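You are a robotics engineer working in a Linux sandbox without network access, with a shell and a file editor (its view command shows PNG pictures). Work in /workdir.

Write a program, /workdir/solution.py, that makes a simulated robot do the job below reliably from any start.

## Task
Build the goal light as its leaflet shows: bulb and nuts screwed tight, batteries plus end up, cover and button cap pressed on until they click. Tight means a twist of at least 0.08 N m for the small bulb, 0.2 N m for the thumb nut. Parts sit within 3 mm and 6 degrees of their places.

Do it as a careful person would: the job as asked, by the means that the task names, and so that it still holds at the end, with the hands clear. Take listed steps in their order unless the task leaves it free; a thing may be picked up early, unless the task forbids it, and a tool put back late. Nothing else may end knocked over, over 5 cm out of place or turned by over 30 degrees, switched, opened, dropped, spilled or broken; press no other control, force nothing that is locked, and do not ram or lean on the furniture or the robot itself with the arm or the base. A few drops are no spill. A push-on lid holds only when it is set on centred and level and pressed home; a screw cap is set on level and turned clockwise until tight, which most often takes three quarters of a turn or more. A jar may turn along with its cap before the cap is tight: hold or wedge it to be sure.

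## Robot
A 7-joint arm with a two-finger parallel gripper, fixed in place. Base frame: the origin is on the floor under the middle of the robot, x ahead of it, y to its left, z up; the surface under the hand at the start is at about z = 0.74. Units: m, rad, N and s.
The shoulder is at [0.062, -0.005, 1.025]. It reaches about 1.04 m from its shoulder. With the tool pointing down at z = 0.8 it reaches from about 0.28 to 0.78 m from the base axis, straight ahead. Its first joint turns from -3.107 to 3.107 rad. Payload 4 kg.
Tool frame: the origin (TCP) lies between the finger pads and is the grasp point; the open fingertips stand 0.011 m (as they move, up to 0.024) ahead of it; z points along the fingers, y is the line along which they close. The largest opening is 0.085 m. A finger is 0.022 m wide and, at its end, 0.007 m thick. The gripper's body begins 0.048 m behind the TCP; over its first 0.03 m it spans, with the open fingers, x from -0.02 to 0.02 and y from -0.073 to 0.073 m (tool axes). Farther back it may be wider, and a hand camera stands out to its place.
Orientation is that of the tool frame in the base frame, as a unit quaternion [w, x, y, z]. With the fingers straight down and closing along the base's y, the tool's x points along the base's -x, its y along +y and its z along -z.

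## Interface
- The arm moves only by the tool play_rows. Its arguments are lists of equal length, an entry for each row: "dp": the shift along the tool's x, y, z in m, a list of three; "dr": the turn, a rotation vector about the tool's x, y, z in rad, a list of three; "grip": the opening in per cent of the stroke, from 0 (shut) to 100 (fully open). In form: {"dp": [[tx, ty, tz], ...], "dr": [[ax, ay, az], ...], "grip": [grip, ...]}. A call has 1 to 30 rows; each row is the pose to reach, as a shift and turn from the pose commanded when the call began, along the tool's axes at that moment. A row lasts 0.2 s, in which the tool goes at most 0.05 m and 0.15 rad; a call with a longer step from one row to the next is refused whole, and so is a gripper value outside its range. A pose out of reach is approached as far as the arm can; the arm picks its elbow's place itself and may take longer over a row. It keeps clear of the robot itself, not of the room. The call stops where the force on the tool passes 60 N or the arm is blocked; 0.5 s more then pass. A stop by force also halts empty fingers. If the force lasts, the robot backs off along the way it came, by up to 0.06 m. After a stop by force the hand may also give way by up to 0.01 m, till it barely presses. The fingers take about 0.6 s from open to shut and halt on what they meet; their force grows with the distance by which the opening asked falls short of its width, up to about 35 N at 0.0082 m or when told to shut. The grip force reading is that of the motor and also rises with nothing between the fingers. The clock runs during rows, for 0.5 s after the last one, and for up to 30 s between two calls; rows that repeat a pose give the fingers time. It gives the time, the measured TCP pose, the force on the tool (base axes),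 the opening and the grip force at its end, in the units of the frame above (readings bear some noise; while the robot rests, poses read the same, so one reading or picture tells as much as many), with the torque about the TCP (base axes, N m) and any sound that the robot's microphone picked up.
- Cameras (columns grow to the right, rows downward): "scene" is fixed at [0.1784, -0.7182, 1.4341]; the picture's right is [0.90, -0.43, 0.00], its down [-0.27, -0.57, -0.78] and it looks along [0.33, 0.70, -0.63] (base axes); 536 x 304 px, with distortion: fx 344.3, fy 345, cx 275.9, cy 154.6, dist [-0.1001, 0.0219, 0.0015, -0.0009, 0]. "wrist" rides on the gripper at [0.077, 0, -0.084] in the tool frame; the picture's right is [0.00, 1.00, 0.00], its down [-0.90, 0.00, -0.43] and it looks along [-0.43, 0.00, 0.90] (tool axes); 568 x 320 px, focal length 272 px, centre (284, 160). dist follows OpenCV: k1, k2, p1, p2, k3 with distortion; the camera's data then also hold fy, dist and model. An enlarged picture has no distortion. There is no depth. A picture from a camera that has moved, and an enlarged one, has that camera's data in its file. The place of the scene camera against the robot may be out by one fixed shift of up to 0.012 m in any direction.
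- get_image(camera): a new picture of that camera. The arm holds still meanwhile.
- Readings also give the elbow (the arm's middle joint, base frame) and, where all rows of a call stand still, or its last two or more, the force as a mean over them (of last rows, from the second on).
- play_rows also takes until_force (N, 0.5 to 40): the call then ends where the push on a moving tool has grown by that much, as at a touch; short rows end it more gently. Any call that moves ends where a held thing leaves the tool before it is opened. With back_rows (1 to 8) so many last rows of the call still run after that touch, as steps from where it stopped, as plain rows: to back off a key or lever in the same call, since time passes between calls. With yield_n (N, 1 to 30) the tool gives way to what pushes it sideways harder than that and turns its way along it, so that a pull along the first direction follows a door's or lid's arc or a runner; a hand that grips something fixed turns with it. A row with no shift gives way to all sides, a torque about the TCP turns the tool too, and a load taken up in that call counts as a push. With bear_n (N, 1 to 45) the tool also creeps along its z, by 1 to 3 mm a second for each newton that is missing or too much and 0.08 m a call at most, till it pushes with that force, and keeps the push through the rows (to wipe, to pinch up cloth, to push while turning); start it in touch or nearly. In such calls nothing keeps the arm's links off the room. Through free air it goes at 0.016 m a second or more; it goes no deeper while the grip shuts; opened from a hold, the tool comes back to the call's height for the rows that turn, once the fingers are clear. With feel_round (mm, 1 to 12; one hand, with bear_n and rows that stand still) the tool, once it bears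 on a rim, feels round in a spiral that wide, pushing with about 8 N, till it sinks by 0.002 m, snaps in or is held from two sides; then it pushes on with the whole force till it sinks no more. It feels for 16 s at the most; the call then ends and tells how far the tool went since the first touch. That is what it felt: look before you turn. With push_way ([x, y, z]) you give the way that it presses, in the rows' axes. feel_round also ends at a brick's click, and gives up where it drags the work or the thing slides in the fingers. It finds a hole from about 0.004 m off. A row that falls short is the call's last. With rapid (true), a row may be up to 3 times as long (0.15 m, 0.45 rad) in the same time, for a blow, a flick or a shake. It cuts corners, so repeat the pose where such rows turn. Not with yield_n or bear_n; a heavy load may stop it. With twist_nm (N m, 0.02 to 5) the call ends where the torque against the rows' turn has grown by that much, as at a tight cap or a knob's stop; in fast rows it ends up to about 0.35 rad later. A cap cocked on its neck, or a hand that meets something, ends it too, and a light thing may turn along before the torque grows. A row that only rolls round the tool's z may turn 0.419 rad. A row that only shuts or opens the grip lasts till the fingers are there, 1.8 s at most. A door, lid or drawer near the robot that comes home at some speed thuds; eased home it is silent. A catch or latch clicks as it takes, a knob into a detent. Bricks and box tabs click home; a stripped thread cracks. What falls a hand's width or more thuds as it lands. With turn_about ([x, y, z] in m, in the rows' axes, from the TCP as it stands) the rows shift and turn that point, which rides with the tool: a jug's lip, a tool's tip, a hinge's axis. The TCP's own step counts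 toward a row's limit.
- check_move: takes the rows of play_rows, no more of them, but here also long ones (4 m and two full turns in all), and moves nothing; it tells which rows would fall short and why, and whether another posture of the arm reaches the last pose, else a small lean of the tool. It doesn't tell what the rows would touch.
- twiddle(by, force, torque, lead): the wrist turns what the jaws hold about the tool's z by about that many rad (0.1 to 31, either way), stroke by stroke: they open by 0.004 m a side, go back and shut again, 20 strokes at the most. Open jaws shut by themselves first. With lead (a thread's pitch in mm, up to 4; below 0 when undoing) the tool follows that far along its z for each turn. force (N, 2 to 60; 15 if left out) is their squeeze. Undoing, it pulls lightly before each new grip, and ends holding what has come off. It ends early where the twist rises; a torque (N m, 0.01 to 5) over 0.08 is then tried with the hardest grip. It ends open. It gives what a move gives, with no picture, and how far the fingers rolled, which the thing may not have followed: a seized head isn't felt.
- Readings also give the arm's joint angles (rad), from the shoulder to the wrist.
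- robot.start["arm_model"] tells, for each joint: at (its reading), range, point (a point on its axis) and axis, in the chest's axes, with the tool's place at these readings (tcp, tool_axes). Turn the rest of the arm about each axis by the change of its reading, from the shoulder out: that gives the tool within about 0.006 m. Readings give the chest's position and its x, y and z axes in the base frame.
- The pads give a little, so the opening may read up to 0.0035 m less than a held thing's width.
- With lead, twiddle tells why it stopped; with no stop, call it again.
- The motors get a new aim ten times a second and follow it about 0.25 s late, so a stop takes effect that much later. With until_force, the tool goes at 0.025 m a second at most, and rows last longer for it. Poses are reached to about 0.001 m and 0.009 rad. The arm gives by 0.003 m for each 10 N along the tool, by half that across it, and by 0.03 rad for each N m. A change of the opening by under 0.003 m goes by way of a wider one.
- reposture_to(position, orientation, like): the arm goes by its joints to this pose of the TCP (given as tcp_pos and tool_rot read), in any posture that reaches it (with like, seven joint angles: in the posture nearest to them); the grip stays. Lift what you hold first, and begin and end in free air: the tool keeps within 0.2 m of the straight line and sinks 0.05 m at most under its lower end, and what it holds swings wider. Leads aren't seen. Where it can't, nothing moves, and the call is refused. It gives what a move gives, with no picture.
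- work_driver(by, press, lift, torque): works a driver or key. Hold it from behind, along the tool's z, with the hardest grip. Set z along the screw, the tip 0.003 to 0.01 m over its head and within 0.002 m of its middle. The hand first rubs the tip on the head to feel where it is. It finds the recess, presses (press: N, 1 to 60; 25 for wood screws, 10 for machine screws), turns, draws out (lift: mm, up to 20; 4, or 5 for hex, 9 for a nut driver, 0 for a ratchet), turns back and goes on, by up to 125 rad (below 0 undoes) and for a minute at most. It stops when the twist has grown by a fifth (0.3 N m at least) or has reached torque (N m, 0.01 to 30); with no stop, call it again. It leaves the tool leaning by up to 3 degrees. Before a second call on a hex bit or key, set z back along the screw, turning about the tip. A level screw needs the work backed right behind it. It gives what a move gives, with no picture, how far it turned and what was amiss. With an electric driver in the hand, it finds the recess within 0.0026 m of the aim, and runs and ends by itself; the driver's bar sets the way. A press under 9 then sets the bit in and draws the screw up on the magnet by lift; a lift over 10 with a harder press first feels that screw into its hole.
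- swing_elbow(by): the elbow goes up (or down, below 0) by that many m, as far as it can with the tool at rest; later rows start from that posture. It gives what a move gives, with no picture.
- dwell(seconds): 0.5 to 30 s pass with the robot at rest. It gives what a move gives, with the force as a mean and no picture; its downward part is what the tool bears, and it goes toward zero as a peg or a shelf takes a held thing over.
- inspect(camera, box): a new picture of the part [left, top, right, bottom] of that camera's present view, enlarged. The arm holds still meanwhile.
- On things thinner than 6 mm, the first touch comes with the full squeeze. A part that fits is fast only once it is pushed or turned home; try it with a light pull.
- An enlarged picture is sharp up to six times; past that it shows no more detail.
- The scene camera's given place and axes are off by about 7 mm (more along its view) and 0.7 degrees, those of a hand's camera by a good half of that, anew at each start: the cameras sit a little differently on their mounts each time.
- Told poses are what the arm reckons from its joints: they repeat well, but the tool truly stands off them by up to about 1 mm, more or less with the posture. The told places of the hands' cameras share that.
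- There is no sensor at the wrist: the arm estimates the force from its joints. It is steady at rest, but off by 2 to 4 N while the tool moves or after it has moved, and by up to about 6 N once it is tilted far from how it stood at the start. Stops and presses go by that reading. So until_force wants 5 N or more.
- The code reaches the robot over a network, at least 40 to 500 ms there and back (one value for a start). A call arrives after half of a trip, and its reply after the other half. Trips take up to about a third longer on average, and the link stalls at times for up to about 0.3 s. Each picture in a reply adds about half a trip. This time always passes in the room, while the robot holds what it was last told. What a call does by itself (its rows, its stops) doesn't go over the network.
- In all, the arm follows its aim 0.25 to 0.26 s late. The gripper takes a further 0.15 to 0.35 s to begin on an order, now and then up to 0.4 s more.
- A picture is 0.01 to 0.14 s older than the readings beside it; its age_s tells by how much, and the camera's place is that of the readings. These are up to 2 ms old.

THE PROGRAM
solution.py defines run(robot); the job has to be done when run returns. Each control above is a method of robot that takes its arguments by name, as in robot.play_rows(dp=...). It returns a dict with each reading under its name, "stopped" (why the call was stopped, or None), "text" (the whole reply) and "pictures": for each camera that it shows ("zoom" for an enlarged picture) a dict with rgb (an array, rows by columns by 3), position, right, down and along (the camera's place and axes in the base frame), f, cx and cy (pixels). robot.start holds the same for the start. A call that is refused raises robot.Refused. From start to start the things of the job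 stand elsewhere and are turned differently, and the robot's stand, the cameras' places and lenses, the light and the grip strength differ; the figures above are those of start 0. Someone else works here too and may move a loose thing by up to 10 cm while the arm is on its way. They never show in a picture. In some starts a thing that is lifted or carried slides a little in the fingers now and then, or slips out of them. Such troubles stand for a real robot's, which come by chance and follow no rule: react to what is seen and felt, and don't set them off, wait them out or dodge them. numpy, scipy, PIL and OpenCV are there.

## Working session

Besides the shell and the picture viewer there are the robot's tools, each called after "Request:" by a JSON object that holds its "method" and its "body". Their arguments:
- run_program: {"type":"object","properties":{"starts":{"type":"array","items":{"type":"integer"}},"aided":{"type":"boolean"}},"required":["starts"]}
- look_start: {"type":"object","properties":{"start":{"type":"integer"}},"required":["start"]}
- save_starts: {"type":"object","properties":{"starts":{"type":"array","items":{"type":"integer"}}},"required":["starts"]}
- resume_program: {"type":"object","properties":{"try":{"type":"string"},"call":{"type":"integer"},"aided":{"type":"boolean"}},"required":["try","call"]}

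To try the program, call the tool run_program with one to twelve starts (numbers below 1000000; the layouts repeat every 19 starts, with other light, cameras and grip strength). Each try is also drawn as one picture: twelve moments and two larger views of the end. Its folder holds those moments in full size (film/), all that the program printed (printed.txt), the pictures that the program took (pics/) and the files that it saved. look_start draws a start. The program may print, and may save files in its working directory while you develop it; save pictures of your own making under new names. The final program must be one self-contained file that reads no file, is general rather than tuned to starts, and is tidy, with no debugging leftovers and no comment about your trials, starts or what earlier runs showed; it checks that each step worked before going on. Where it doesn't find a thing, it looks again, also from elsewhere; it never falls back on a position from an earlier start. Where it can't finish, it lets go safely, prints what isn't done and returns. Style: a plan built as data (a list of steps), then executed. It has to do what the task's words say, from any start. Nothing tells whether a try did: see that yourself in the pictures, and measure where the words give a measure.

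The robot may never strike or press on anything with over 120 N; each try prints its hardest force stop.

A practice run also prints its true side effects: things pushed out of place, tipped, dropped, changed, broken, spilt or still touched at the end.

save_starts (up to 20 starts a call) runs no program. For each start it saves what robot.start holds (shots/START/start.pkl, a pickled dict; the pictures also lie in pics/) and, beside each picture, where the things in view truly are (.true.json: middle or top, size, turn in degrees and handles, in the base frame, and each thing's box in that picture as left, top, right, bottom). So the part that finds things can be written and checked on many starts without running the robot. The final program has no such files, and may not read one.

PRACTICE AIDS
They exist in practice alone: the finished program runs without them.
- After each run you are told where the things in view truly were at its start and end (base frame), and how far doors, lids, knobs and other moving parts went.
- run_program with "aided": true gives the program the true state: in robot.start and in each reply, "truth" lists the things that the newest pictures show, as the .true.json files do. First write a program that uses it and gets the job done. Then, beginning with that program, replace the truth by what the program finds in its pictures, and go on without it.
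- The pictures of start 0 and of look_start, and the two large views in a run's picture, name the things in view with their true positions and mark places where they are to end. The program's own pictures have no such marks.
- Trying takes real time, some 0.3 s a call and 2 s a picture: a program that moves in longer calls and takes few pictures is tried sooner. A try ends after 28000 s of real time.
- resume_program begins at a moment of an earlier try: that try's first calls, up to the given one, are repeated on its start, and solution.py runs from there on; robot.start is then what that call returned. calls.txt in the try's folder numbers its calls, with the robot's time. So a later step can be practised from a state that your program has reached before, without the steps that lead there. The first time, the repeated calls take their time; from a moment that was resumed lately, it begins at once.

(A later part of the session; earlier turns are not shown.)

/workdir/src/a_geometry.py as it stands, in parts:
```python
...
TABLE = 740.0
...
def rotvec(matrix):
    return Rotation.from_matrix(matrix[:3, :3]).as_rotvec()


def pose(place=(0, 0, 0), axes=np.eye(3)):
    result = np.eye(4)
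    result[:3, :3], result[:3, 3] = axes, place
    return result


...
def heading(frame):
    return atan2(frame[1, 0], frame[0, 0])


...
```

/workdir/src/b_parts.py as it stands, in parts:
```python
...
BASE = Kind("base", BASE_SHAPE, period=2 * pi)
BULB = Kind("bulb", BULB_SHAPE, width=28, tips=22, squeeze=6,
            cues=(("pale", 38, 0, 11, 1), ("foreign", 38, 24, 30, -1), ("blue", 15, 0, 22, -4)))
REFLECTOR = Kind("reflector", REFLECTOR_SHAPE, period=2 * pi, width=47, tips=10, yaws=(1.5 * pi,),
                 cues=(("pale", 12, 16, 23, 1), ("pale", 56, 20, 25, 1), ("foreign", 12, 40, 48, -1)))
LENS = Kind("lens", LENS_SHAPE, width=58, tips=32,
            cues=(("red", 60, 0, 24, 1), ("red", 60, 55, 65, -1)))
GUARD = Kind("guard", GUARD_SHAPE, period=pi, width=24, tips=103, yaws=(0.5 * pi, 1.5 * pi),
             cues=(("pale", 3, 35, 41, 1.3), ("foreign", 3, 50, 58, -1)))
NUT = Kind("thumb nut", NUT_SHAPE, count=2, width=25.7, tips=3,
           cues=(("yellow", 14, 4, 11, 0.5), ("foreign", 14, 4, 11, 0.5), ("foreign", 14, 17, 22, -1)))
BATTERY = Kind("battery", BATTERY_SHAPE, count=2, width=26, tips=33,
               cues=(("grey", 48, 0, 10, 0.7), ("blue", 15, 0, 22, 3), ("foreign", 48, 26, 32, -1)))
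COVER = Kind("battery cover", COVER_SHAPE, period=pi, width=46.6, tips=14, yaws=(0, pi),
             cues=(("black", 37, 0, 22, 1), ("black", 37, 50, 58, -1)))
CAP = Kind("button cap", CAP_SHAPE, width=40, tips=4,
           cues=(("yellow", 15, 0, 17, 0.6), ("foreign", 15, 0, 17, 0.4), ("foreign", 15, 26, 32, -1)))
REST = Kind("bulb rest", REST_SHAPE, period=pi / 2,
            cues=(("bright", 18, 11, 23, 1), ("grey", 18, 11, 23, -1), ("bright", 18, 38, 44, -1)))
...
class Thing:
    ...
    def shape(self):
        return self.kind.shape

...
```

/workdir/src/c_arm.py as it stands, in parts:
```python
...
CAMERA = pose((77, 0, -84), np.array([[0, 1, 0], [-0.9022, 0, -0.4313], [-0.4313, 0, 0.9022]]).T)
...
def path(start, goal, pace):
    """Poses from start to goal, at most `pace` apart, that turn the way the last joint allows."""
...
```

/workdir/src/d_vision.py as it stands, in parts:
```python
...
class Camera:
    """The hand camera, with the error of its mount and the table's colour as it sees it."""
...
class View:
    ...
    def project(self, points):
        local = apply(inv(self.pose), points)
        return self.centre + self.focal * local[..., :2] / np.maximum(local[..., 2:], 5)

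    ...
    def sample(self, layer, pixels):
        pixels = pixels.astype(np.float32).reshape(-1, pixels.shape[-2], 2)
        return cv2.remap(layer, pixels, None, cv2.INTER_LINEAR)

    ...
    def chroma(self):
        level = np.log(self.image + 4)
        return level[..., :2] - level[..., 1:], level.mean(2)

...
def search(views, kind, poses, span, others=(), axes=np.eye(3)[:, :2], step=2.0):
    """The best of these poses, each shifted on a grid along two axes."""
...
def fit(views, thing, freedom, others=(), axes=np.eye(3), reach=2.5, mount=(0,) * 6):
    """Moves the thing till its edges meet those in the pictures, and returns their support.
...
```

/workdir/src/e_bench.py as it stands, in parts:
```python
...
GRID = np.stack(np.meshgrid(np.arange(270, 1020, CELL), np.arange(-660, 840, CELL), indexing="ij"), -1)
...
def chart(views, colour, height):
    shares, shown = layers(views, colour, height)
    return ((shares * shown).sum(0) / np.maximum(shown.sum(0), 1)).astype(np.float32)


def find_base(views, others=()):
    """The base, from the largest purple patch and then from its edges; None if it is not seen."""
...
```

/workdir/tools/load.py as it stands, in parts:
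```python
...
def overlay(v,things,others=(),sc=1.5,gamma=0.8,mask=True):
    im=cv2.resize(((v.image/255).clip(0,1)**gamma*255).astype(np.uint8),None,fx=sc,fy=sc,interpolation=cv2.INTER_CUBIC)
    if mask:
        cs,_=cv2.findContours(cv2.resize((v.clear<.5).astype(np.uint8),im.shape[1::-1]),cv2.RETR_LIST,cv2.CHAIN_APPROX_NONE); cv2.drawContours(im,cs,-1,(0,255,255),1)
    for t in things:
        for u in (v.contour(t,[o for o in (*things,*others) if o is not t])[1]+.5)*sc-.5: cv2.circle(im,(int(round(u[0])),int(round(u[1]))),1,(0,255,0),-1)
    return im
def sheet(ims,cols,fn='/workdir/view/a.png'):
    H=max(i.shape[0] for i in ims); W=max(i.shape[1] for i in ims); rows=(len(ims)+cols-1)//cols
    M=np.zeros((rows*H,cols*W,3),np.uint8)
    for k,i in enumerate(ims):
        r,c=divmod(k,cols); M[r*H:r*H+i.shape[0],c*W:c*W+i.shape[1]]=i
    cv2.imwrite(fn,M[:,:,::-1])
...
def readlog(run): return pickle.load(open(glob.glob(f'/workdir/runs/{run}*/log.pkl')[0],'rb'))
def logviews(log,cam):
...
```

Request:
{"method": "run_program", "body": {"starts": [27,29,30,31,32,33,34,35,36,37], "aided": true}}

```text
start 27: the program ran to its end; ended at 40 s after 30 calls; force stops 0; side effects: none; picture: runs/017_start27/film.png
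truly, at the start (base frame, m): lamp reflector middle [0.405, 0.265, 0.768], turned -3.0 degrees; red lens middle [0.701, 0.297, 0.786], turned -105.0 degrees; wire guard middle [0.558, 0.486, 0.798], turned -105.0 degrees; blue battery middle [0.622, -0.356, 0.765], turned -138.0 degrees; blue battery middle [0.45, 0.056, 0.765], turned 126.0 degrees; small bulb middle [0.474, 0.185, 0.764], turned 113.0 degrees; thumb nut middle [0.68, 0.073, 0.747], turned -4.0 degrees; thumb nut middle [0.475, -0.035, 0.747], turned 23.0 degrees; battery cover middle [0.556, -0.163, 0.758], turned 150.0 degrees; yellow button cap middle [0.55, -0.285, 0.749], turned 71.0 degrees; bulb rest middle [0.535, 0.285, 0.749], turned -90.0 degrees; goal light base middle [0.57, 0.087, 0.769], turned -90.0 degrees
truly, at the end (base frame, m): lamp reflector middle [0.405, 0.265, 0.768], turned -3.0 degrees; red lens middle [0.701, 0.297, 0.786], turned -105.0 degrees; wire guard middle [0.558, 0.486, 0.798], turned -105.0 degrees; blue battery middle [0.622, -0.356, 0.765], turned -138.0 degrees; blue battery middle [0.45, 0.056, 0.765], turned 126.0 degrees; small bulb middle [0.474, 0.185, 0.764], turned 113.0 degrees; thumb nut middle [0.68, 0.073, 0.747], turned -4.0 degrees; thumb nut middle [0.475, -0.035, 0.747], turned 23.0 degrees; battery cover middle [0.556, -0.163, 0.758], turned 150.0 degrees; yellow button cap middle [0.55, -0.285, 0.749], turned 71.0 degrees; goal light base middle [0.57, 0.087, 0.769], turned -90.0 degrees; bulb rest middle [0.535, 0.285, 0.749], turned -90.0 degrees; goal light leaflet middle [0.858, 0.027, 0.873], turned -95.0 degrees
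truly, parts that move: neck spring turns from 0 (shut) to 10 (open) degrees: 0 at the start, 0 to 0 on the way, 0 at the end
[5 7s] [1.318, -0.4, 0.75, 2.119, 0.539, 0.962, -0.637]
[17 20s] wood [0.20999999344348907, 0.27000001072883606] base (array([569.7, 139.1, 740. ]), 0.008, array([0.67]))
[30 40s] cal 0.86 [570.98, 134.11, 740.0] 1.63 [2.82, -2.0, 4.06] [-3.69, 5.68, -3.31]
cpu 2 sim 40 calls 31

start 29: the program ran to its end; ended at 53 s after 30 calls; force stops 0; side effects: none; picture: runs/017_start29/film.png
truly, at the start (base frame, m): lamp reflector middle [0.458, 0.221, 0.768], turned 154.0 degrees; red lens middle [0.695, 0.373, 0.786], turned -67.0 degrees; wire guard middle [0.494, 0.438, 0.798], turned 14.0 degrees; blue battery middle [0.437, 0.084, 0.765], turned -4.0 degrees; blue battery middle [0.681, -0.07, 0.765], turned -95.0 degrees; small bulb middle [0.582, 0.547, 0.764], turned -56.0 degrees; thumb nut middle [0.684, 0.101, 0.747], turned 174.0 degrees; thumb nut middle [0.453, -0.049, 0.747], turned 0.0 degrees; battery cover middle [0.553, -0.19, 0.758], turned -43.0 degrees; yellow button cap middle [0.397, -0.2, 0.749], turned 87.0 degrees; bulb rest middle [0.535, 0.335, 0.749], turned -90.0 degrees; goal light base middle [0.57, 0.137, 0.769], turned -90.0 degrees
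truly, at the end (base frame, m): lamp reflector middle [0.458, 0.221, 0.768], turned 154.0 degrees; red lens middle [0.695, 0.373, 0.786], turned -67.0 degrees; wire guard middle [0.494, 0.438, 0.798], turned 14.0 degrees; blue battery middle [0.437, 0.084, 0.765], turned -4.0 degrees; blue battery middle [0.681, -0.07, 0.765], turned -95.0 degrees; thumb nut middle [0.684, 0.101, 0.747], turned 174.0 degrees; thumb nut middle [0.453, -0.049, 0.747], turned 0.0 degrees; battery cover middle [0.553, -0.19, 0.758], turned -43.0 degrees; yellow button cap middle [0.397, -0.2, 0.749], turned 87.0 degrees; goal light base middle [0.57, 0.137, 0.769], turned -90.0 degrees; bulb rest middle [0.535, 0.335, 0.749], turned -90.0 degrees; goal light leaflet middle [0.863, 0.117, 0.873], turned -90.0 degrees
truly, parts that move: neck spring turns from 0 (shut) to 10 (open) degrees: 0 at the start, 0 to 0 on the way, 0 at the end
[5 8s] [1.122, -0.337, 0.653, 2.115, 0.426, 0.909, -0.503]
[17 27s] wood [0.23000000417232513, 0.2800000011920929] base (array([573.3, 183.1, 740. ]), 0.002, array([0.68]))
[30 52s] cal 0.84 [572.06, 184.5, 740.0] 0.46 [-0.07, -0.73, 4.12] [0.94, -4.48, -7.07]
cpu 2 sim 52 calls 31

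start 30: the program ran to its end; ended at 54 s after 30 calls; force stops 0; side effects: none; picture: runs/017_start30/film.png
truly, at the start (base frame, m): lamp reflector middle [0.562, 0.29, 0.768], turned 69.0 degrees; red lens middle [0.621, 0.45, 0.786], turned 152.0 degrees; wire guard middle [0.433, 0.444, 0.798], turned -84.0 degrees; blue battery middle [0.682, -0.186, 0.765], turned 163.0 degrees; blue battery middle [0.707, -0.256, 0.765], turned -78.0 degrees; small bulb middle [0.628, 0.057, 0.764], turned 169.0 degrees; thumb nut middle [0.35, -0.291, 0.747], turned 64.0 degrees; thumb nut middle [0.632, -0.098, 0.747], turned -155.0 degrees; battery cover middle [0.539, -0.183, 0.758], turned 175.0 degrees; yellow button cap middle [0.365, -0.056, 0.749], turned 135.0 degrees; neck spring middle [0.5, -0.435, 0.855], turned to 0.0 degrees (shut 0.0, open 10.0); goalie body middle [0.494, -0.435, 0.786], turned -90.0 degrees; tiny puck middle [0.485, -0.36, 0.745], turned -90.0 degrees; bobblehead plinth middle [0.505, -0.55, 0.752], turned -90.0 degrees
truly, at the end (base frame, m): lamp reflector middle [0.562, 0.29, 0.768], turned 69.0 degrees; red lens middle [0.621, 0.45, 0.786], turned 152.0 degrees; wire guard middle [0.433, 0.444, 0.798], turned -84.0 degrees; blue battery middle [0.682, -0.186, 0.765], turned 163.0 degrees; blue battery middle [0.707, -0.256, 0.765], turned -78.0 degrees; small bulb middle [0.628, 0.057, 0.764], turned 169.0 degrees; thumb nut middle [0.35, -0.291, 0.747], turned 64.0 degrees; thumb nut middle [0.632, -0.098, 0.747], turned -155.0 degrees; battery cover middle [0.539, -0.183, 0.758], turned 175.0 degrees; yellow button cap middle [0.365, -0.056, 0.749], turned 135.0 degrees; goal light base middle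 [0.52, 0.087, 0.769], turned -90.0 degrees; bulb rest middle [0.485, 0.285, 0.749], turned -90.0 degrees; goal light leaflet middle [0.811, 0.102, 0.873], turned -81.0 degrees
truly, parts that move: neck spring turns from 0 (shut) to 10 (open) degrees: 0 at the start, 0 to 0 on the way, 0 at the end
[5 15s] [-0.25, -0.236, -0.321, 2.091, -0.143, 0.84, 0.14]
[17 31s] wood [0.23000000417232513, 0.27000001072883606] base (array([513.7, 133.8, 740. ]), 0.004, array([0.59]))
[30 54s] cal 0.85 [517.95, 135.42, 740.0] -0.37 [1.22, -2.32, 5.19] [7.7, -4.0, -2.44]
cpu 2 sim 54 calls 31

start 31: the program ran to its end; ended at 45 s after 27 calls; force stops 0; side effects: none; picture: runs/017_start31/film.png
truly, at the start (base frame, m): lamp reflector middle [0.403, 0.26, 0.768], turned 91.0 degrees; red lens middle [0.7, 0.206, 0.786], turned -177.0 degrees; wire guard middle [0.593, 0.587, 0.798], turned -32.0 degrees; blue battery middle [0.432, -0.221, 0.765], turned -11.0 degrees; blue battery middle [0.546, -0.134, 0.765], turned 40.0 degrees; small bulb middle [0.536, 0.464, 0.764], turned 155.0 degrees; thumb nut middle [0.473, 0.188, 0.747], turned 28.0 degrees; thumb nut middle [0.334, -0.064, 0.747], turned -74.0 degrees; battery cover middle [0.618, -0.103, 0.758], turned 82.0 degrees; yellow button cap middle [0.429, 0.072, 0.749], turned -160.0 degrees; goal light base middle [0.57, 0.137, 0.769], turned -90.0 degrees
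truly, at the end (base frame, m): lamp reflector middle [0.403, 0.26, 0.768], turned 91.0 degrees; red lens middle [0.7, 0.206, 0.786], turned -177.0 degrees; wire guard middle [0.593, 0.587, 0.798], turned -32.0 degrees; blue battery middle [0.432, -0.221, 0.765], turned -11.0 degrees; blue battery middle [0.546, -0.134, 0.765], turned 40.0 degrees; small bulb middle [0.536, 0.464, 0.764], turned 155.0 degrees; thumb nut middle [0.473, 0.188, 0.747], turned 28.0 degrees; thumb nut middle [0.334, -0.064, 0.747], turned -74.0 degrees; battery cover middle [0.618, -0.103, 0.758], turned 82.0 degrees; yellow button cap middle [0.429, 0.072, 0.749], turned -160.0 degrees; goal light base middle [0.57, 0.137, 0.769], turned -90.0 degrees; bulb rest middle [0.535, 0.335, 0.749], turned -90.0 degrees; goal light leaflet middle [0.861, 0.094, 0.873], turned -95.0 degrees
truly, parts that move: neck spring turns from 0 (shut) to 10 (open) degrees: 0 at the start, 0 to 0 on the way, 0 at the end
[2 9s] [-0.278, -0.239, -0.349, 2.091, -0.147, 0.841, 0.141]
[14 23s] wood [0.23999999463558197, 0.28999999165534973] base (array([569.7, 189.9, 740. ]), 0.009, array([0.76]))
[27 45s] cal 0.85 [571.07, 187.11, 740.0] 3.86 [2.41, -0.17, 0.86] [2.56, 2.77, -5.36]
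cpu 2 sim 45 calls 28

start 32: the program ran to its end; ended at 46 s after 27 calls; force stops 0; side effects: none; picture: runs/017_start32/film.png
truly, at the start (base frame, m): lamp reflector middle [0.345, 0.228, 0.768], turned 10.0 degrees; red lens middle [0.758, 0.533, 0.786], turned -158.0 degrees; wire guard middle [0.481, 0.536, 0.798], turned 157.0 degrees; blue battery middle [0.73, -0.111, 0.765], turned 13.0 degrees; blue battery middle [0.724, 0.101, 0.765], turned -42.0 degrees; small bulb middle [0.75, 0.295, 0.764], turned -18.0 degrees; thumb nut middle [0.504, 0.125, 0.747], turned -129.0 degrees; thumb nut middle [0.523, -0.004, 0.747], turned -175.0 degrees; battery cover middle [0.66, -0.283, 0.758], turned -114.0 degrees; yellow button cap middle [0.578, -0.161, 0.749], turned 44.0 degrees; bulb rest middle [0.585, 0.335, 0.749], turned -90.0 degrees
truly, at the end (base frame, m): lamp reflector middle [0.345, 0.228, 0.768], turned 10.0 degrees; red lens middle [0.758, 0.533, 0.786], turned -158.0 degrees; wire guard middle [0.481, 0.536, 0.798], turned 157.0 degrees; blue battery middle [0.73, -0.111, 0.765], turned 13.0 degrees; blue battery middle [0.724, 0.101, 0.765], turned -42.0 degrees; small bulb middle [0.75, 0.295, 0.764], turned -18.0 degrees; thumb nut middle [0.504, 0.125, 0.747], turned -129.0 degrees; thumb nut middle [0.523, -0.004, 0.747], turned -175.0 degrees; battery cover middle [0.66, -0.283, 0.758], turned -114.0 degrees; yellow button cap middle [0.578, -0.161, 0.749], turned 44.0 degrees; goal light base middle [0.62, 0.137, 0.769], turned -90.0 degrees; bulb rest middle [0.585, 0.335, 0.749], turned -90.0 degrees; goal light leaflet middle [0.901, 0.227, 0.873], turned -84.0 degrees
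truly, parts that move: neck spring turns from 0 (shut) to 10 (open) degrees: 0 at the start, 0 to 0 on the way, 0 at the end
[2 8s] [-0.243, -0.232, -0.321, 2.089, -0.134, 0.841, 0.136]
[14 23s] wood [0.25999999046325684, 0.25999999046325684] base (array([620.7, 182.8, 740. ]), 0.004, array([0.8]))
[27 46s] cal 0.84 [621.25, 184.03, 740.0] -3.17 [-0.87, 1.15, 0.17] [4.63, -0.6, -1.42]
cpu 2 sim 46 calls 28

start 33: the program ran to its end; ended at 46 s after 27 calls; force stops 0; side effects: none; picture: runs/017_start33/film.png
truly, at the start (base frame, m): lamp reflector middle [0.498, 0.191, 0.768], turned 139.0 degrees; red lens middle [0.777, 0.363, 0.786], turned 90.0 degrees; wire guard middle [0.747, 0.489, 0.798], turned -3.0 degrees; blue battery middle [0.714, -0.161, 0.765], turned 64.0 degrees; blue battery middle [0.536, -0.163, 0.765], turned 162.0 degrees; small bulb middle [0.732, 0.152, 0.764], turned 12.0 degrees; thumb nut middle [0.697, -0.297, 0.747], turned 149.0 degrees; thumb nut middle [0.448, 0.097, 0.747], turned 121.0 degrees; battery cover middle [0.401, -0.199, 0.758], turned 159.0 degrees; yellow button cap middle [0.724, -0.033, 0.749], turned 146.0 degrees; goal light base middle [0.62, 0.037, 0.769], turned -90.0 degrees; bulb rest middle [0.585, 0.235, 0.749], turned -90.0 degrees; goal light leaflet middle [0.888, -0.014, 0.873], turned -88.0 degrees
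truly, at the end (base frame, m): lamp reflector middle [0.498, 0.191, 0.768], turned 139.0 degrees; wire guard middle [0.747, 0.489, 0.798], turned -3.0 degrees; blue battery middle [0.714, -0.161, 0.765], turned 64.0 degrees; blue battery middle [0.536, -0.163, 0.765], turned 162.0 degrees; small bulb middle [0.732, 0.152, 0.764], turned 12.0 degrees; thumb nut middle [0.697, -0.297, 0.747], turned 149.0 degrees; thumb nut middle [0.448, 0.097, 0.747], turned 121.0 degrees; battery cover middle [0.401, -0.199, 0.758], turned 159.0 degrees; yellow button cap middle [0.724, -0.033, 0.749], turned 146.0 degrees; goal light base middle [0.62, 0.037, 0.769], turned -90.0 degrees; goal light leaflet middle [0.888, -0.014, 0.873], turned -88.0 degrees; bulb rest middle [0.585, 0.235, 0.749], turned -90.0 degrees
truly, parts that move: neck spring turns from 0 (shut) to 10 (open) degrees: 0 at the start, 0 to 0 on the way, 0 at the end
[2 9s] [-0.288, -0.239, -0.358, 2.089, -0.147, 0.841, 0.143]
[14 23s] wood [0.1899999976158142, 0.23999999463558197] base (array([621.3,  88.2, 740. ]), 0.006, array([0.64]))
[27 46s] cal 0.84 [618.32, 85.2, 740.0] -8.44 [3.64, 4.21, -4.79] [2.35, -4.84, 9.57]
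cpu 2 sim 46 calls 28

start 34: the program ran to its end; ended at 46 s after 27 calls; force stops 0; side effects: none; picture: runs/017_start34/film.png
truly, at the start (base frame, m): lamp reflector middle [0.737, 0.191, 0.768], turned -1.0 degrees; red lens middle [0.402, 0.207, 0.786], turned 110.0 degrees; wire guard middle [0.675, 0.328, 0.798], turned 28.0 degrees; blue battery middle [0.703, -0.283, 0.765], turned 169.0 degrees; blue battery middle [0.734, -0.115, 0.765], turned 135.0 degrees; small bulb middle [0.729, -0.011, 0.764], turned -124.0 degrees; thumb nut middle [0.705, -0.231, 0.747], turned -155.0 degrees; thumb nut middle [0.61, -0.318, 0.747], turned -110.0 degrees; battery cover middle [0.524, -0.221, 0.758], turned 126.0 degrees; yellow button cap middle [0.758, -0.362, 0.749], turned -138.0 degrees; goal light base middle [0.62, -0.013, 0.769], turned -90.0 degrees
truly, at the end (base frame, m): lamp reflector middle [0.737, 0.191, 0.768], turned -1.0 degrees; red lens middle [0.402, 0.207, 0.786], turned 110.0 degrees; wire guard middle [0.675, 0.328, 0.798], turned 28.0 degrees; blue battery middle [0.703, -0.283, 0.765], turned 169.0 degrees; blue battery middle [0.734, -0.115, 0.765], turned 135.0 degrees; small bulb middle [0.729, -0.011, 0.764], turned -124.0 degrees; thumb nut middle [0.705, -0.231, 0.747], turned -155.0 degrees; thumb nut middle [0.61, -0.318, 0.747], turned -110.0 degrees; battery cover middle [0.524, -0.221, 0.758], turned 126.0 degrees; goal light base middle [0.62, -0.013, 0.769], turned -90.0 degrees; bulb rest middle [0.585, 0.185, 0.749], turned -90.0 degrees; goal light leaflet middle [0.902, -0.088, 0.873], turned -96.0 degrees
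truly, parts that move: neck spring turns from 0 (shut) to 10 (open) degrees: 0 at the start, 0 to 0 on the way, 0 at the end
[2 10s] [-0.272, -0.236, -0.342, 2.089, -0.147, 0.84, 0.147]
[14 24s] wood [0.23000000417232513, 0.27000001072883606] base (array([613.8,  36.9, 740. ]), -0.007, array([0.61]))
[27 46s] cal 0.84 [619.08, 35.54, 740.0] -2.87 [2.78, -3.29, -6.92] [5.38, 2.87, -4.3]
cpu 2 sim 46 calls 28

start 35: the program ran to its end; ended at 43 s after 30 calls; force stops 0; side effects: none; picture: runs/017_start35/film.png
truly, at the start (base frame, m): lamp reflector middle [0.407, -0.058, 0.768], turned 179.0 degrees; red lens middle [0.657, 0.205, 0.786], turned -130.0 degrees; wire guard middle [0.445, 0.35, 0.798], turned 4.0 degrees; blue battery middle [0.799, -0.231, 0.765], turned -62.0 degrees; blue battery middle [0.515, -0.252, 0.765], turned 113.0 degrees; small bulb middle [0.459, 0.024, 0.764], turned -33.0 degrees; thumb nut middle [0.717, -0.341, 0.747], turned 163.0 degrees; thumb nut middle [0.684, -0.138, 0.747], turned -30.0 degrees; battery cover middle [0.711, -0.213, 0.758], turned 95.0 degrees; yellow button cap middle [0.434, -0.358, 0.749], turned -110.0 degrees; bulb rest middle [0.535, 0.185, 0.749], turned -90.0 degrees; goal light base middle [0.57, -0.013, 0.769], turned -90.0 degrees
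truly, at the end (base frame, m): lamp reflector middle [0.407, -0.058, 0.768], turned 179.0 degrees; red lens middle [0.657, 0.205, 0.786], turned -130.0 degrees; wire guard middle [0.445, 0.35, 0.798], turned 4.0 degrees; blue battery middle [0.799, -0.231, 0.765], turned -62.0 degrees; blue battery middle [0.515, -0.252, 0.765], turned 113.0 degrees; small bulb middle [0.459, 0.024, 0.764], turned -33.0 degrees; thumb nut middle [0.717, -0.341, 0.747], turned 163.0 degrees; thumb nut middle [0.684, -0.138, 0.747], turned -30.0 degrees; battery cover middle [0.711, -0.213, 0.758], turned 95.0 degrees; yellow button cap middle [0.434, -0.358, 0.749], turned -110.0 degrees; goal light base middle [0.57, -0.013, 0.769], turned -90.0 degrees; bulb rest middle [0.535, 0.185, 0.749], turned -90.0 degrees; goal light leaflet middle [0.859, 0.069, 0.873], turned -97.0 degrees
truly, parts that move: neck spring turns from 0 (shut) to 10 (open) degrees: 0 at the start, 0 to 0 on the way, 0 at the end
[5 7s] [1.372, -0.422, 0.773, 2.119, 0.574, 0.983, -0.675]
[17 21s] wood [0.2800000011920929, 0.28999999165534973] base (array([571.6,  29. , 740. ]), 0.009, array([0.65]))
[30 43s] cal 0.58 [570.35, 32.41, 740.0] -5.95 [-1.57, 1.93, 2.01] [1.86, -7.03, 5.73]
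cpu 2 sim 43 calls 31

start 36: the program ran to its end; ended at 44 s after 27 calls; force stops 0; side effects: none; picture: runs/017_start36/film.png
truly, at the start (base frame, m): lamp reflector middle [0.497, 0.158, 0.768], turned -146.0 degrees; red lens middle [0.418, 0.314, 0.786], turned 152.0 degrees; wire guard middle [0.673, 0.557, 0.798], turned 156.0 degrees; blue battery middle [0.769, 0.07, 0.765], turned -15.0 degrees; blue battery middle [0.666, -0.163, 0.765], turned 153.0 degrees; small bulb middle [0.565, 0.212, 0.764], turned 119.0 degrees; thumb nut middle [0.73, -0.215, 0.747], turned -32.0 degrees; thumb nut middle [0.778, 0.015, 0.747], turned -106.0 degrees; battery cover middle [0.775, -0.068, 0.758], turned 98.0 degrees; yellow button cap middle [0.626, -0.064, 0.749], turned -126.0 degrees; goal light base middle [0.67, 0.137, 0.769], turned -90.0 degrees
truly, at the end (base frame, m): lamp reflector middle [0.497, 0.158, 0.768], turned -146.0 degrees; red lens middle [0.418, 0.314, 0.786], turned 152.0 degrees; wire guard middle [0.673, 0.557, 0.798], turned 156.0 degrees; blue battery middle [0.769, 0.07, 0.765], turned -15.0 degrees; blue battery middle [0.666, -0.163, 0.765], turned 153.0 degrees; small bulb middle [0.565, 0.212, 0.764], turned 119.0 degrees; thumb nut middle [0.73, -0.215, 0.747], turned -32.0 degrees; thumb nut middle [0.778, 0.015, 0.747], turned -106.0 degrees; battery cover middle [0.775, -0.068, 0.758], turned 98.0 degrees; yellow button cap middle [0.626, -0.064, 0.749], turned -126.0 degrees; goal light base middle [0.67, 0.137, 0.769], turned -90.0 degrees; goal light leaflet middle [0.933, 0.1, 0.873], turned -85.0 degrees; bulb rest middle [0.635, 0.335, 0.749], turned -90.0 degrees
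truly, parts that move: neck spring turns from 0 (shut) to 10 (open) degrees: 0 at the start, 0 to 0 on the way, 0 at the end
[2 8s] [-0.311, -0.239, -0.372, 2.091, -0.159, 0.838, 0.164]
[14 23s] wood [0.23000000417232513, 0.28999999165534973] base (array([657.6, 185.4, 740. ]), 0.005, array([0.4]))
[27 44s] cal 0.47 [660.36, 184.97, 740.0] 30.74 [-0.91, -1.48, -12.79] [-11.97, 13.47, -30.16]
cpu 2 sim 44 calls 28

start 37: the program ran to its end; ended at 53 s after 27 calls; force stops 0; side effects: none; picture: runs/017_start37/film.png
truly, at the start (base frame, m): lamp reflector middle [0.618, 0.34, 0.768], turned -145.0 degrees; red lens middle [0.402, 0.216, 0.786], turned -17.0 degrees; wire guard middle [0.447, 0.465, 0.798], turned 21.0 degrees; blue battery middle [0.673, 0.099, 0.765], turned 75.0 degrees; blue battery middle [0.573, -0.034, 0.765], turned 12.0 degrees; small bulb middle [0.709, 0.422, 0.764], turned -136.0 degrees; thumb nut middle [0.692, -0.042, 0.747], turned 123.0 degrees; thumb nut middle [0.404, 0.069, 0.747], turned 79.0 degrees; battery cover middle [0.756, -0.142, 0.758], turned 22.0 degrees; yellow button cap middle [0.368, -0.009, 0.749], turned -124.0 degrees; neck spring middle [0.55, -0.385, 0.855], turned to 0.0 degrees (shut 0.0, open 10.0); tiny puck middle [0.535, -0.31, 0.745], turned -90.0 degrees; goal light base middle [0.57, 0.137, 0.769], turned -90.0 degrees; goalie body middle [0.544, -0.385, 0.786], turned -90.0 degrees
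truly, at the end (base frame, m): lamp reflector middle [0.618, 0.34, 0.768], turned -145.0 degrees; red lens middle [0.402, 0.216, 0.786], turned -17.0 degrees; wire guard middle [0.447, 0.465, 0.798], turned 21.0 degrees; blue battery middle [0.673, 0.099, 0.765], turned 75.0 degrees; blue battery middle [0.573, -0.034, 0.765], turned 12.0 degrees; small bulb middle [0.709, 0.422, 0.764], turned -136.0 degrees; thumb nut middle [0.692, -0.042, 0.747], turned 123.0 degrees; thumb nut middle [0.404, 0.069, 0.747], turned 79.0 degrees; yellow button cap middle [0.368, -0.009, 0.749], turned -124.0 degrees; goal light base middle [0.57, 0.137, 0.769], turned -90.0 degrees; bulb rest middle [0.535, 0.335, 0.749], turned -90.0 degrees; goal light leaflet middle [0.85, 0.182, 0.873], turned -92.0 degrees
truly, parts that move: neck spring turns from 0 (shut) to 10 (open) degrees: 0 at the start, 0 to 0 on the way, 0 at the end
[2 10s] [-0.316, -0.241, -0.368, 2.091, -0.169, 0.841, 0.171]
[14 28s] wood [0.25999999046325684, 0.3100000023841858] base (array([572.2, 183. , 740. ]), 0.003, array([0.67]))
[27 53s] cal 0.84 [570.72, 183.16, 740.0] -2.5 [-0.04, 0.49, -3.9] [-2.35, -3.17, 2.4]
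cpu 2 sim 53 calls 28
```

```bash
cd /workdir; rm -rf runs/016_start27; cat > /tmp/t.py <<'E'
import sys; sys.path.insert(0,'/workdir/tools')
from load import *
for s in (27,35,31,19):
    L=readlog(f'01[67]_start{s}')
    print(s,[np.round(o['joint angles'][2],2).item() for n,k,o in L if isinstance(o,dict) and 'joint angles' in o], L[-2][2]['joint angles'])
print([ (n,list(o.get('pictures',{}))) for n,k,o in L[:6]])
ims=[]
for s in (35,36):
    cam=Camera(None); V=list(logviews(readlog(f'017_start{s}'),cam).values())
    cam.wood=np.median(V[0].chroma()[0][20:200].reshape(-1,2),0)
    b=find_base(V[:6])
    ims+=[overlay(V[k],[b],sc=1.0) for k in (3,6,8)]
sheet(ims,3)
E
python3 /tmp/t.py
```

```text
27 [-0.02, 1.49, 0.75, 0.75, 0.75, 0.9, 1.82, 1.8, 1.57, 0.95, 1.58, 1.89, 2.03, 1.78, 1.6, 1.44, 1.71] [2.63, -0.941, 1.71, 1.377, 0.927, 1.576, -0.81]
35 [-0.3, 0.98, 0.77, 0.77, 0.77, 0.9, 1.77, 1.77, 1.66, 0.95, 1.56, 1.87, 2.0, 1.75, 1.58, 1.43, 1.69] [2.41, -0.946, 1.693, 1.391, 0.939, 1.581, -0.616]
31 [-1.25, -0.35, -0.35, -0.35, 0.29, 0.23, 0.06, -0.1, -0.3, 0.19, 0.55, 0.51, 0.09, -0.32, -0.37, 0.0] [0.25, 0.571, 0.005, 1.307, -0.002, 1.265, -0.237]
19 [0.61, -0.36, -0.36, -0.36, 0.33, 0.27, 0.1, -0.06, -0.26, 0.42, 0.8, 0.72, 0.29, -0.13, -0.13, 0.22] [0.077, 0.545, 0.223, 1.361, -0.124, 1.25, 0.159]
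[('start', ['scene', 'wrist']), ('reposture_to', []), ('play_rows', []), ('play_rows', []), ('get_image', ['wrist']), ('play_rows', [])]
```

View /workdir/view/a.png

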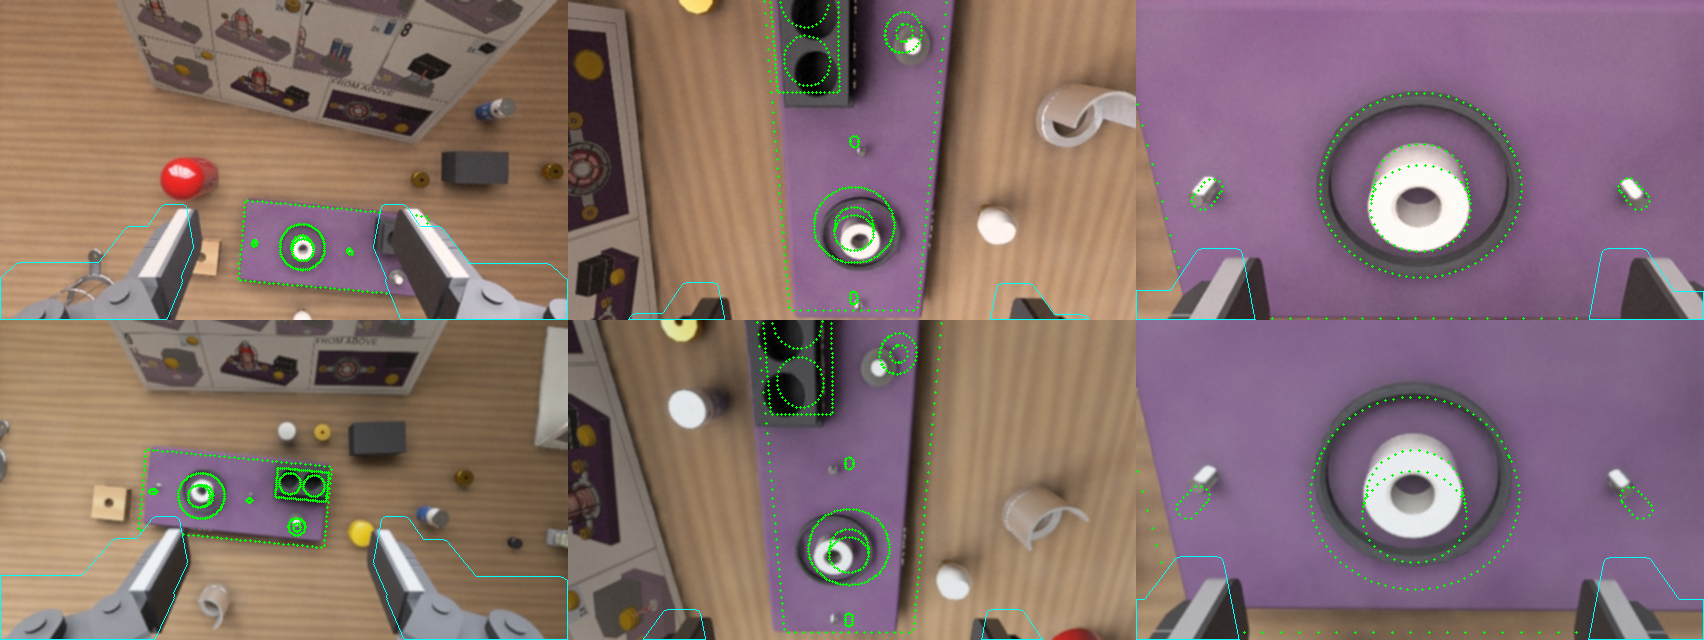

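```bash
cd /workdir; cat >> src/e_bench.py <<'E'


def calibrate(views, base):
    """Corrects the camera's mount and the base's place from views of the base from three sides."""
    places = np.array([search([view], BASE, [base.pose], 20).pose[:3, 3] for view in views])
    base.pose = pose(np.median(places, 0), base.pose[:3, :3])
    rows = np.vstack([np.hstack([np.eye(2), -view.tool[:2, :2]]) for view in views])
    x, y, forward, sideways = np.linalg.lstsq(rows, places[:, :2].ravel(), rcond=None)[0]
    base.pose[:2, 3] = x, y
    camera = views[0].camera
    camera.mount = pose(CAMERA[:3, :3].T @ (forward, sideways, 0)) @ camera.mount
    for reach in (6, 4, 2.5):
        score = fit(views, base, (10, 10, 0, 0, 0, 0.05), reach=reach, mount=(3, 3, 3, 0.01, 0.01, 0.01))
    return score
E
sed -i '/base.pose = pose(np.median(places, 0), base.pose\[:3, :3\])/d' src/e_bench.py
cat > tools/data.py <<'E'
from load import *
import json,os,re
NAMES={'lamp reflector':REFLECTOR,'red lens':LENS,'wire guard':GUARD,'blue battery':BATTERY,'small bulb':BULB,'thumb nut':NUT,'battery cover':COVER,'yellow button cap':CAP,'bulb rest':REST,'goal light base':BASE}
def truth(log):
    T={}
    for n,k,o in log:
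        if isinstance(o,dict):
            for t in o.get('truth',[]):
                if t['name'] in NAMES: T[(t['name'],tuple(np.round(t['centre'][:2],2)))]=(NAMES[t['name']],1e3*np.array(t['centre']),np.radians(t['yaw']))
    return list(T.values())
def survey(s):
    log=readlog(f'01[67]_start{s}'); cam=Camera(None); V=list(logviews(log,cam).values())
    cam.wood=np.median(V[0].chroma()[0][20:200].reshape(-1,2),0)
    b=find_base(V[:6]); sc=calibrate(V[6:],b)
    return cam,V[:6],b,truth(log),sc
E
cat > /tmp/t.py <<'E'
import sys; sys.path.insert(0,'/workdir/tools')
from data import *
ims=[]
for s in range(19,38):
    cam,V,b,T,sc=survey(s)
    print(s,round(sc,2),b.pose[:2,3],round(heading(b.pose)*1e3,1),cam.mount[:3,3],rotvec(cam.mount)*1e3,len(T))
    if s in (19,23,30,36):
        pts=np.dstack([GRID,np.full(GRID.shape[:2],TABLE+15)])
        acc=0;w=0
        for v in V:
            p=v.project(pts); c=v.sample(v.clear,p)[...,None]; acc=acc+v.sample(v.image,p)*c; w=w+c
        ims+=[(acc/np.maximum(w,1e-3)*1.3).clip(0,255).astype(np.uint8)[::-1,::-1], np.repeat((255*chart(V,'foreign',15)).astype(np.uint8)[::-1,::-1,None],3,2)]
sheet([cv2.resize(i,None,fx=1.5,fy=1.5) for i in ims],2)
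E
python3 /tmp/t.py
```

```text
19 0.85 [571.94  35.52] -3.2 [-1.39  3.55  0.91] [ 3.22 -3.05  0.34] 12
20 0.84 [571.94 134.86] 1.5 [ 0.27  0.86 -1.89] [-1.79  6.95 -1.01] 12
21 0.85 [618.26 136.43] 0.2 [-3.65  1.67 -5.81] [5.8  1.35 4.27] 12
22 0.85 [569.58 186.24] 1.7 [ 3.43 -3.92 -0.19] [ 3.57  0.7  -6.03] 12
23 0.85 [570.69  37.36] 2.2 [-1.28  0.27 -0.02] [-4.52  6.94  1.77] 12
24 0.85 [618.79  83.62] -2.4 [ 0.65  2.47 -2.06] [-7.18  3.84  1.46] 12
25 0.85 [618.96  33.7 ] 1.1 [ 0.99 -2.42  5.46] [-8.68  3.88 -0.09] 12
26 0.85 [619.4  137.12] -0.3 [-0.76 -1.83 -7.47] [ 8.63  6.61 -2.16] 12
27 0.86 [570.98 134.11] 1.6 [ 2.82 -2.    4.06] [-3.69  5.68 -3.31] 12
28 0.85 [568.16  35.78] -3.6 [-2.05  0.67  0.68] [-3.69 -2.65  2.9 ] 12
29 0.84 [572.06 184.5 ] 0.5 [-0.07 -0.73  4.11] [ 0.93 -4.46 -7.1 ] 12
30 0.85 [517.95 135.42] -0.4 [ 1.22 -2.31  5.19] [ 7.7  -4.01 -2.41] 12
31 0.85 [571.07 187.11] 3.8 [ 2.41 -0.17  0.86] [ 2.56  2.76 -5.34] 12
32 0.84 [621.25 184.03] -3.1 [-0.89  1.15  0.18] [ 4.65 -0.53 -1.49] 12
33 0.84 [618.31  85.2 ] -8.3 [ 3.64  4.21 -4.78] [ 2.35 -4.83  9.42] 12
34 0.84 [619.07  35.54] -2.3 [ 2.7  -3.26 -6.92] [ 5.52  3.28 -5.03] 12
35 0.84 [572.99  35.68] 2.3 [-5.89 -0.46  0.87] [ 3.55 -1.73 -1.57] 12
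36 0.85 [668.14 183.96] -0.7 [  1.89  -2.08 -14.31] [ 4.76  1.88 -2.87] 12
37 0.84 [570.73 183.16] -2.6 [-0.04  0.49 -3.9 ] [-2.36 -3.21  2.44] 12
```

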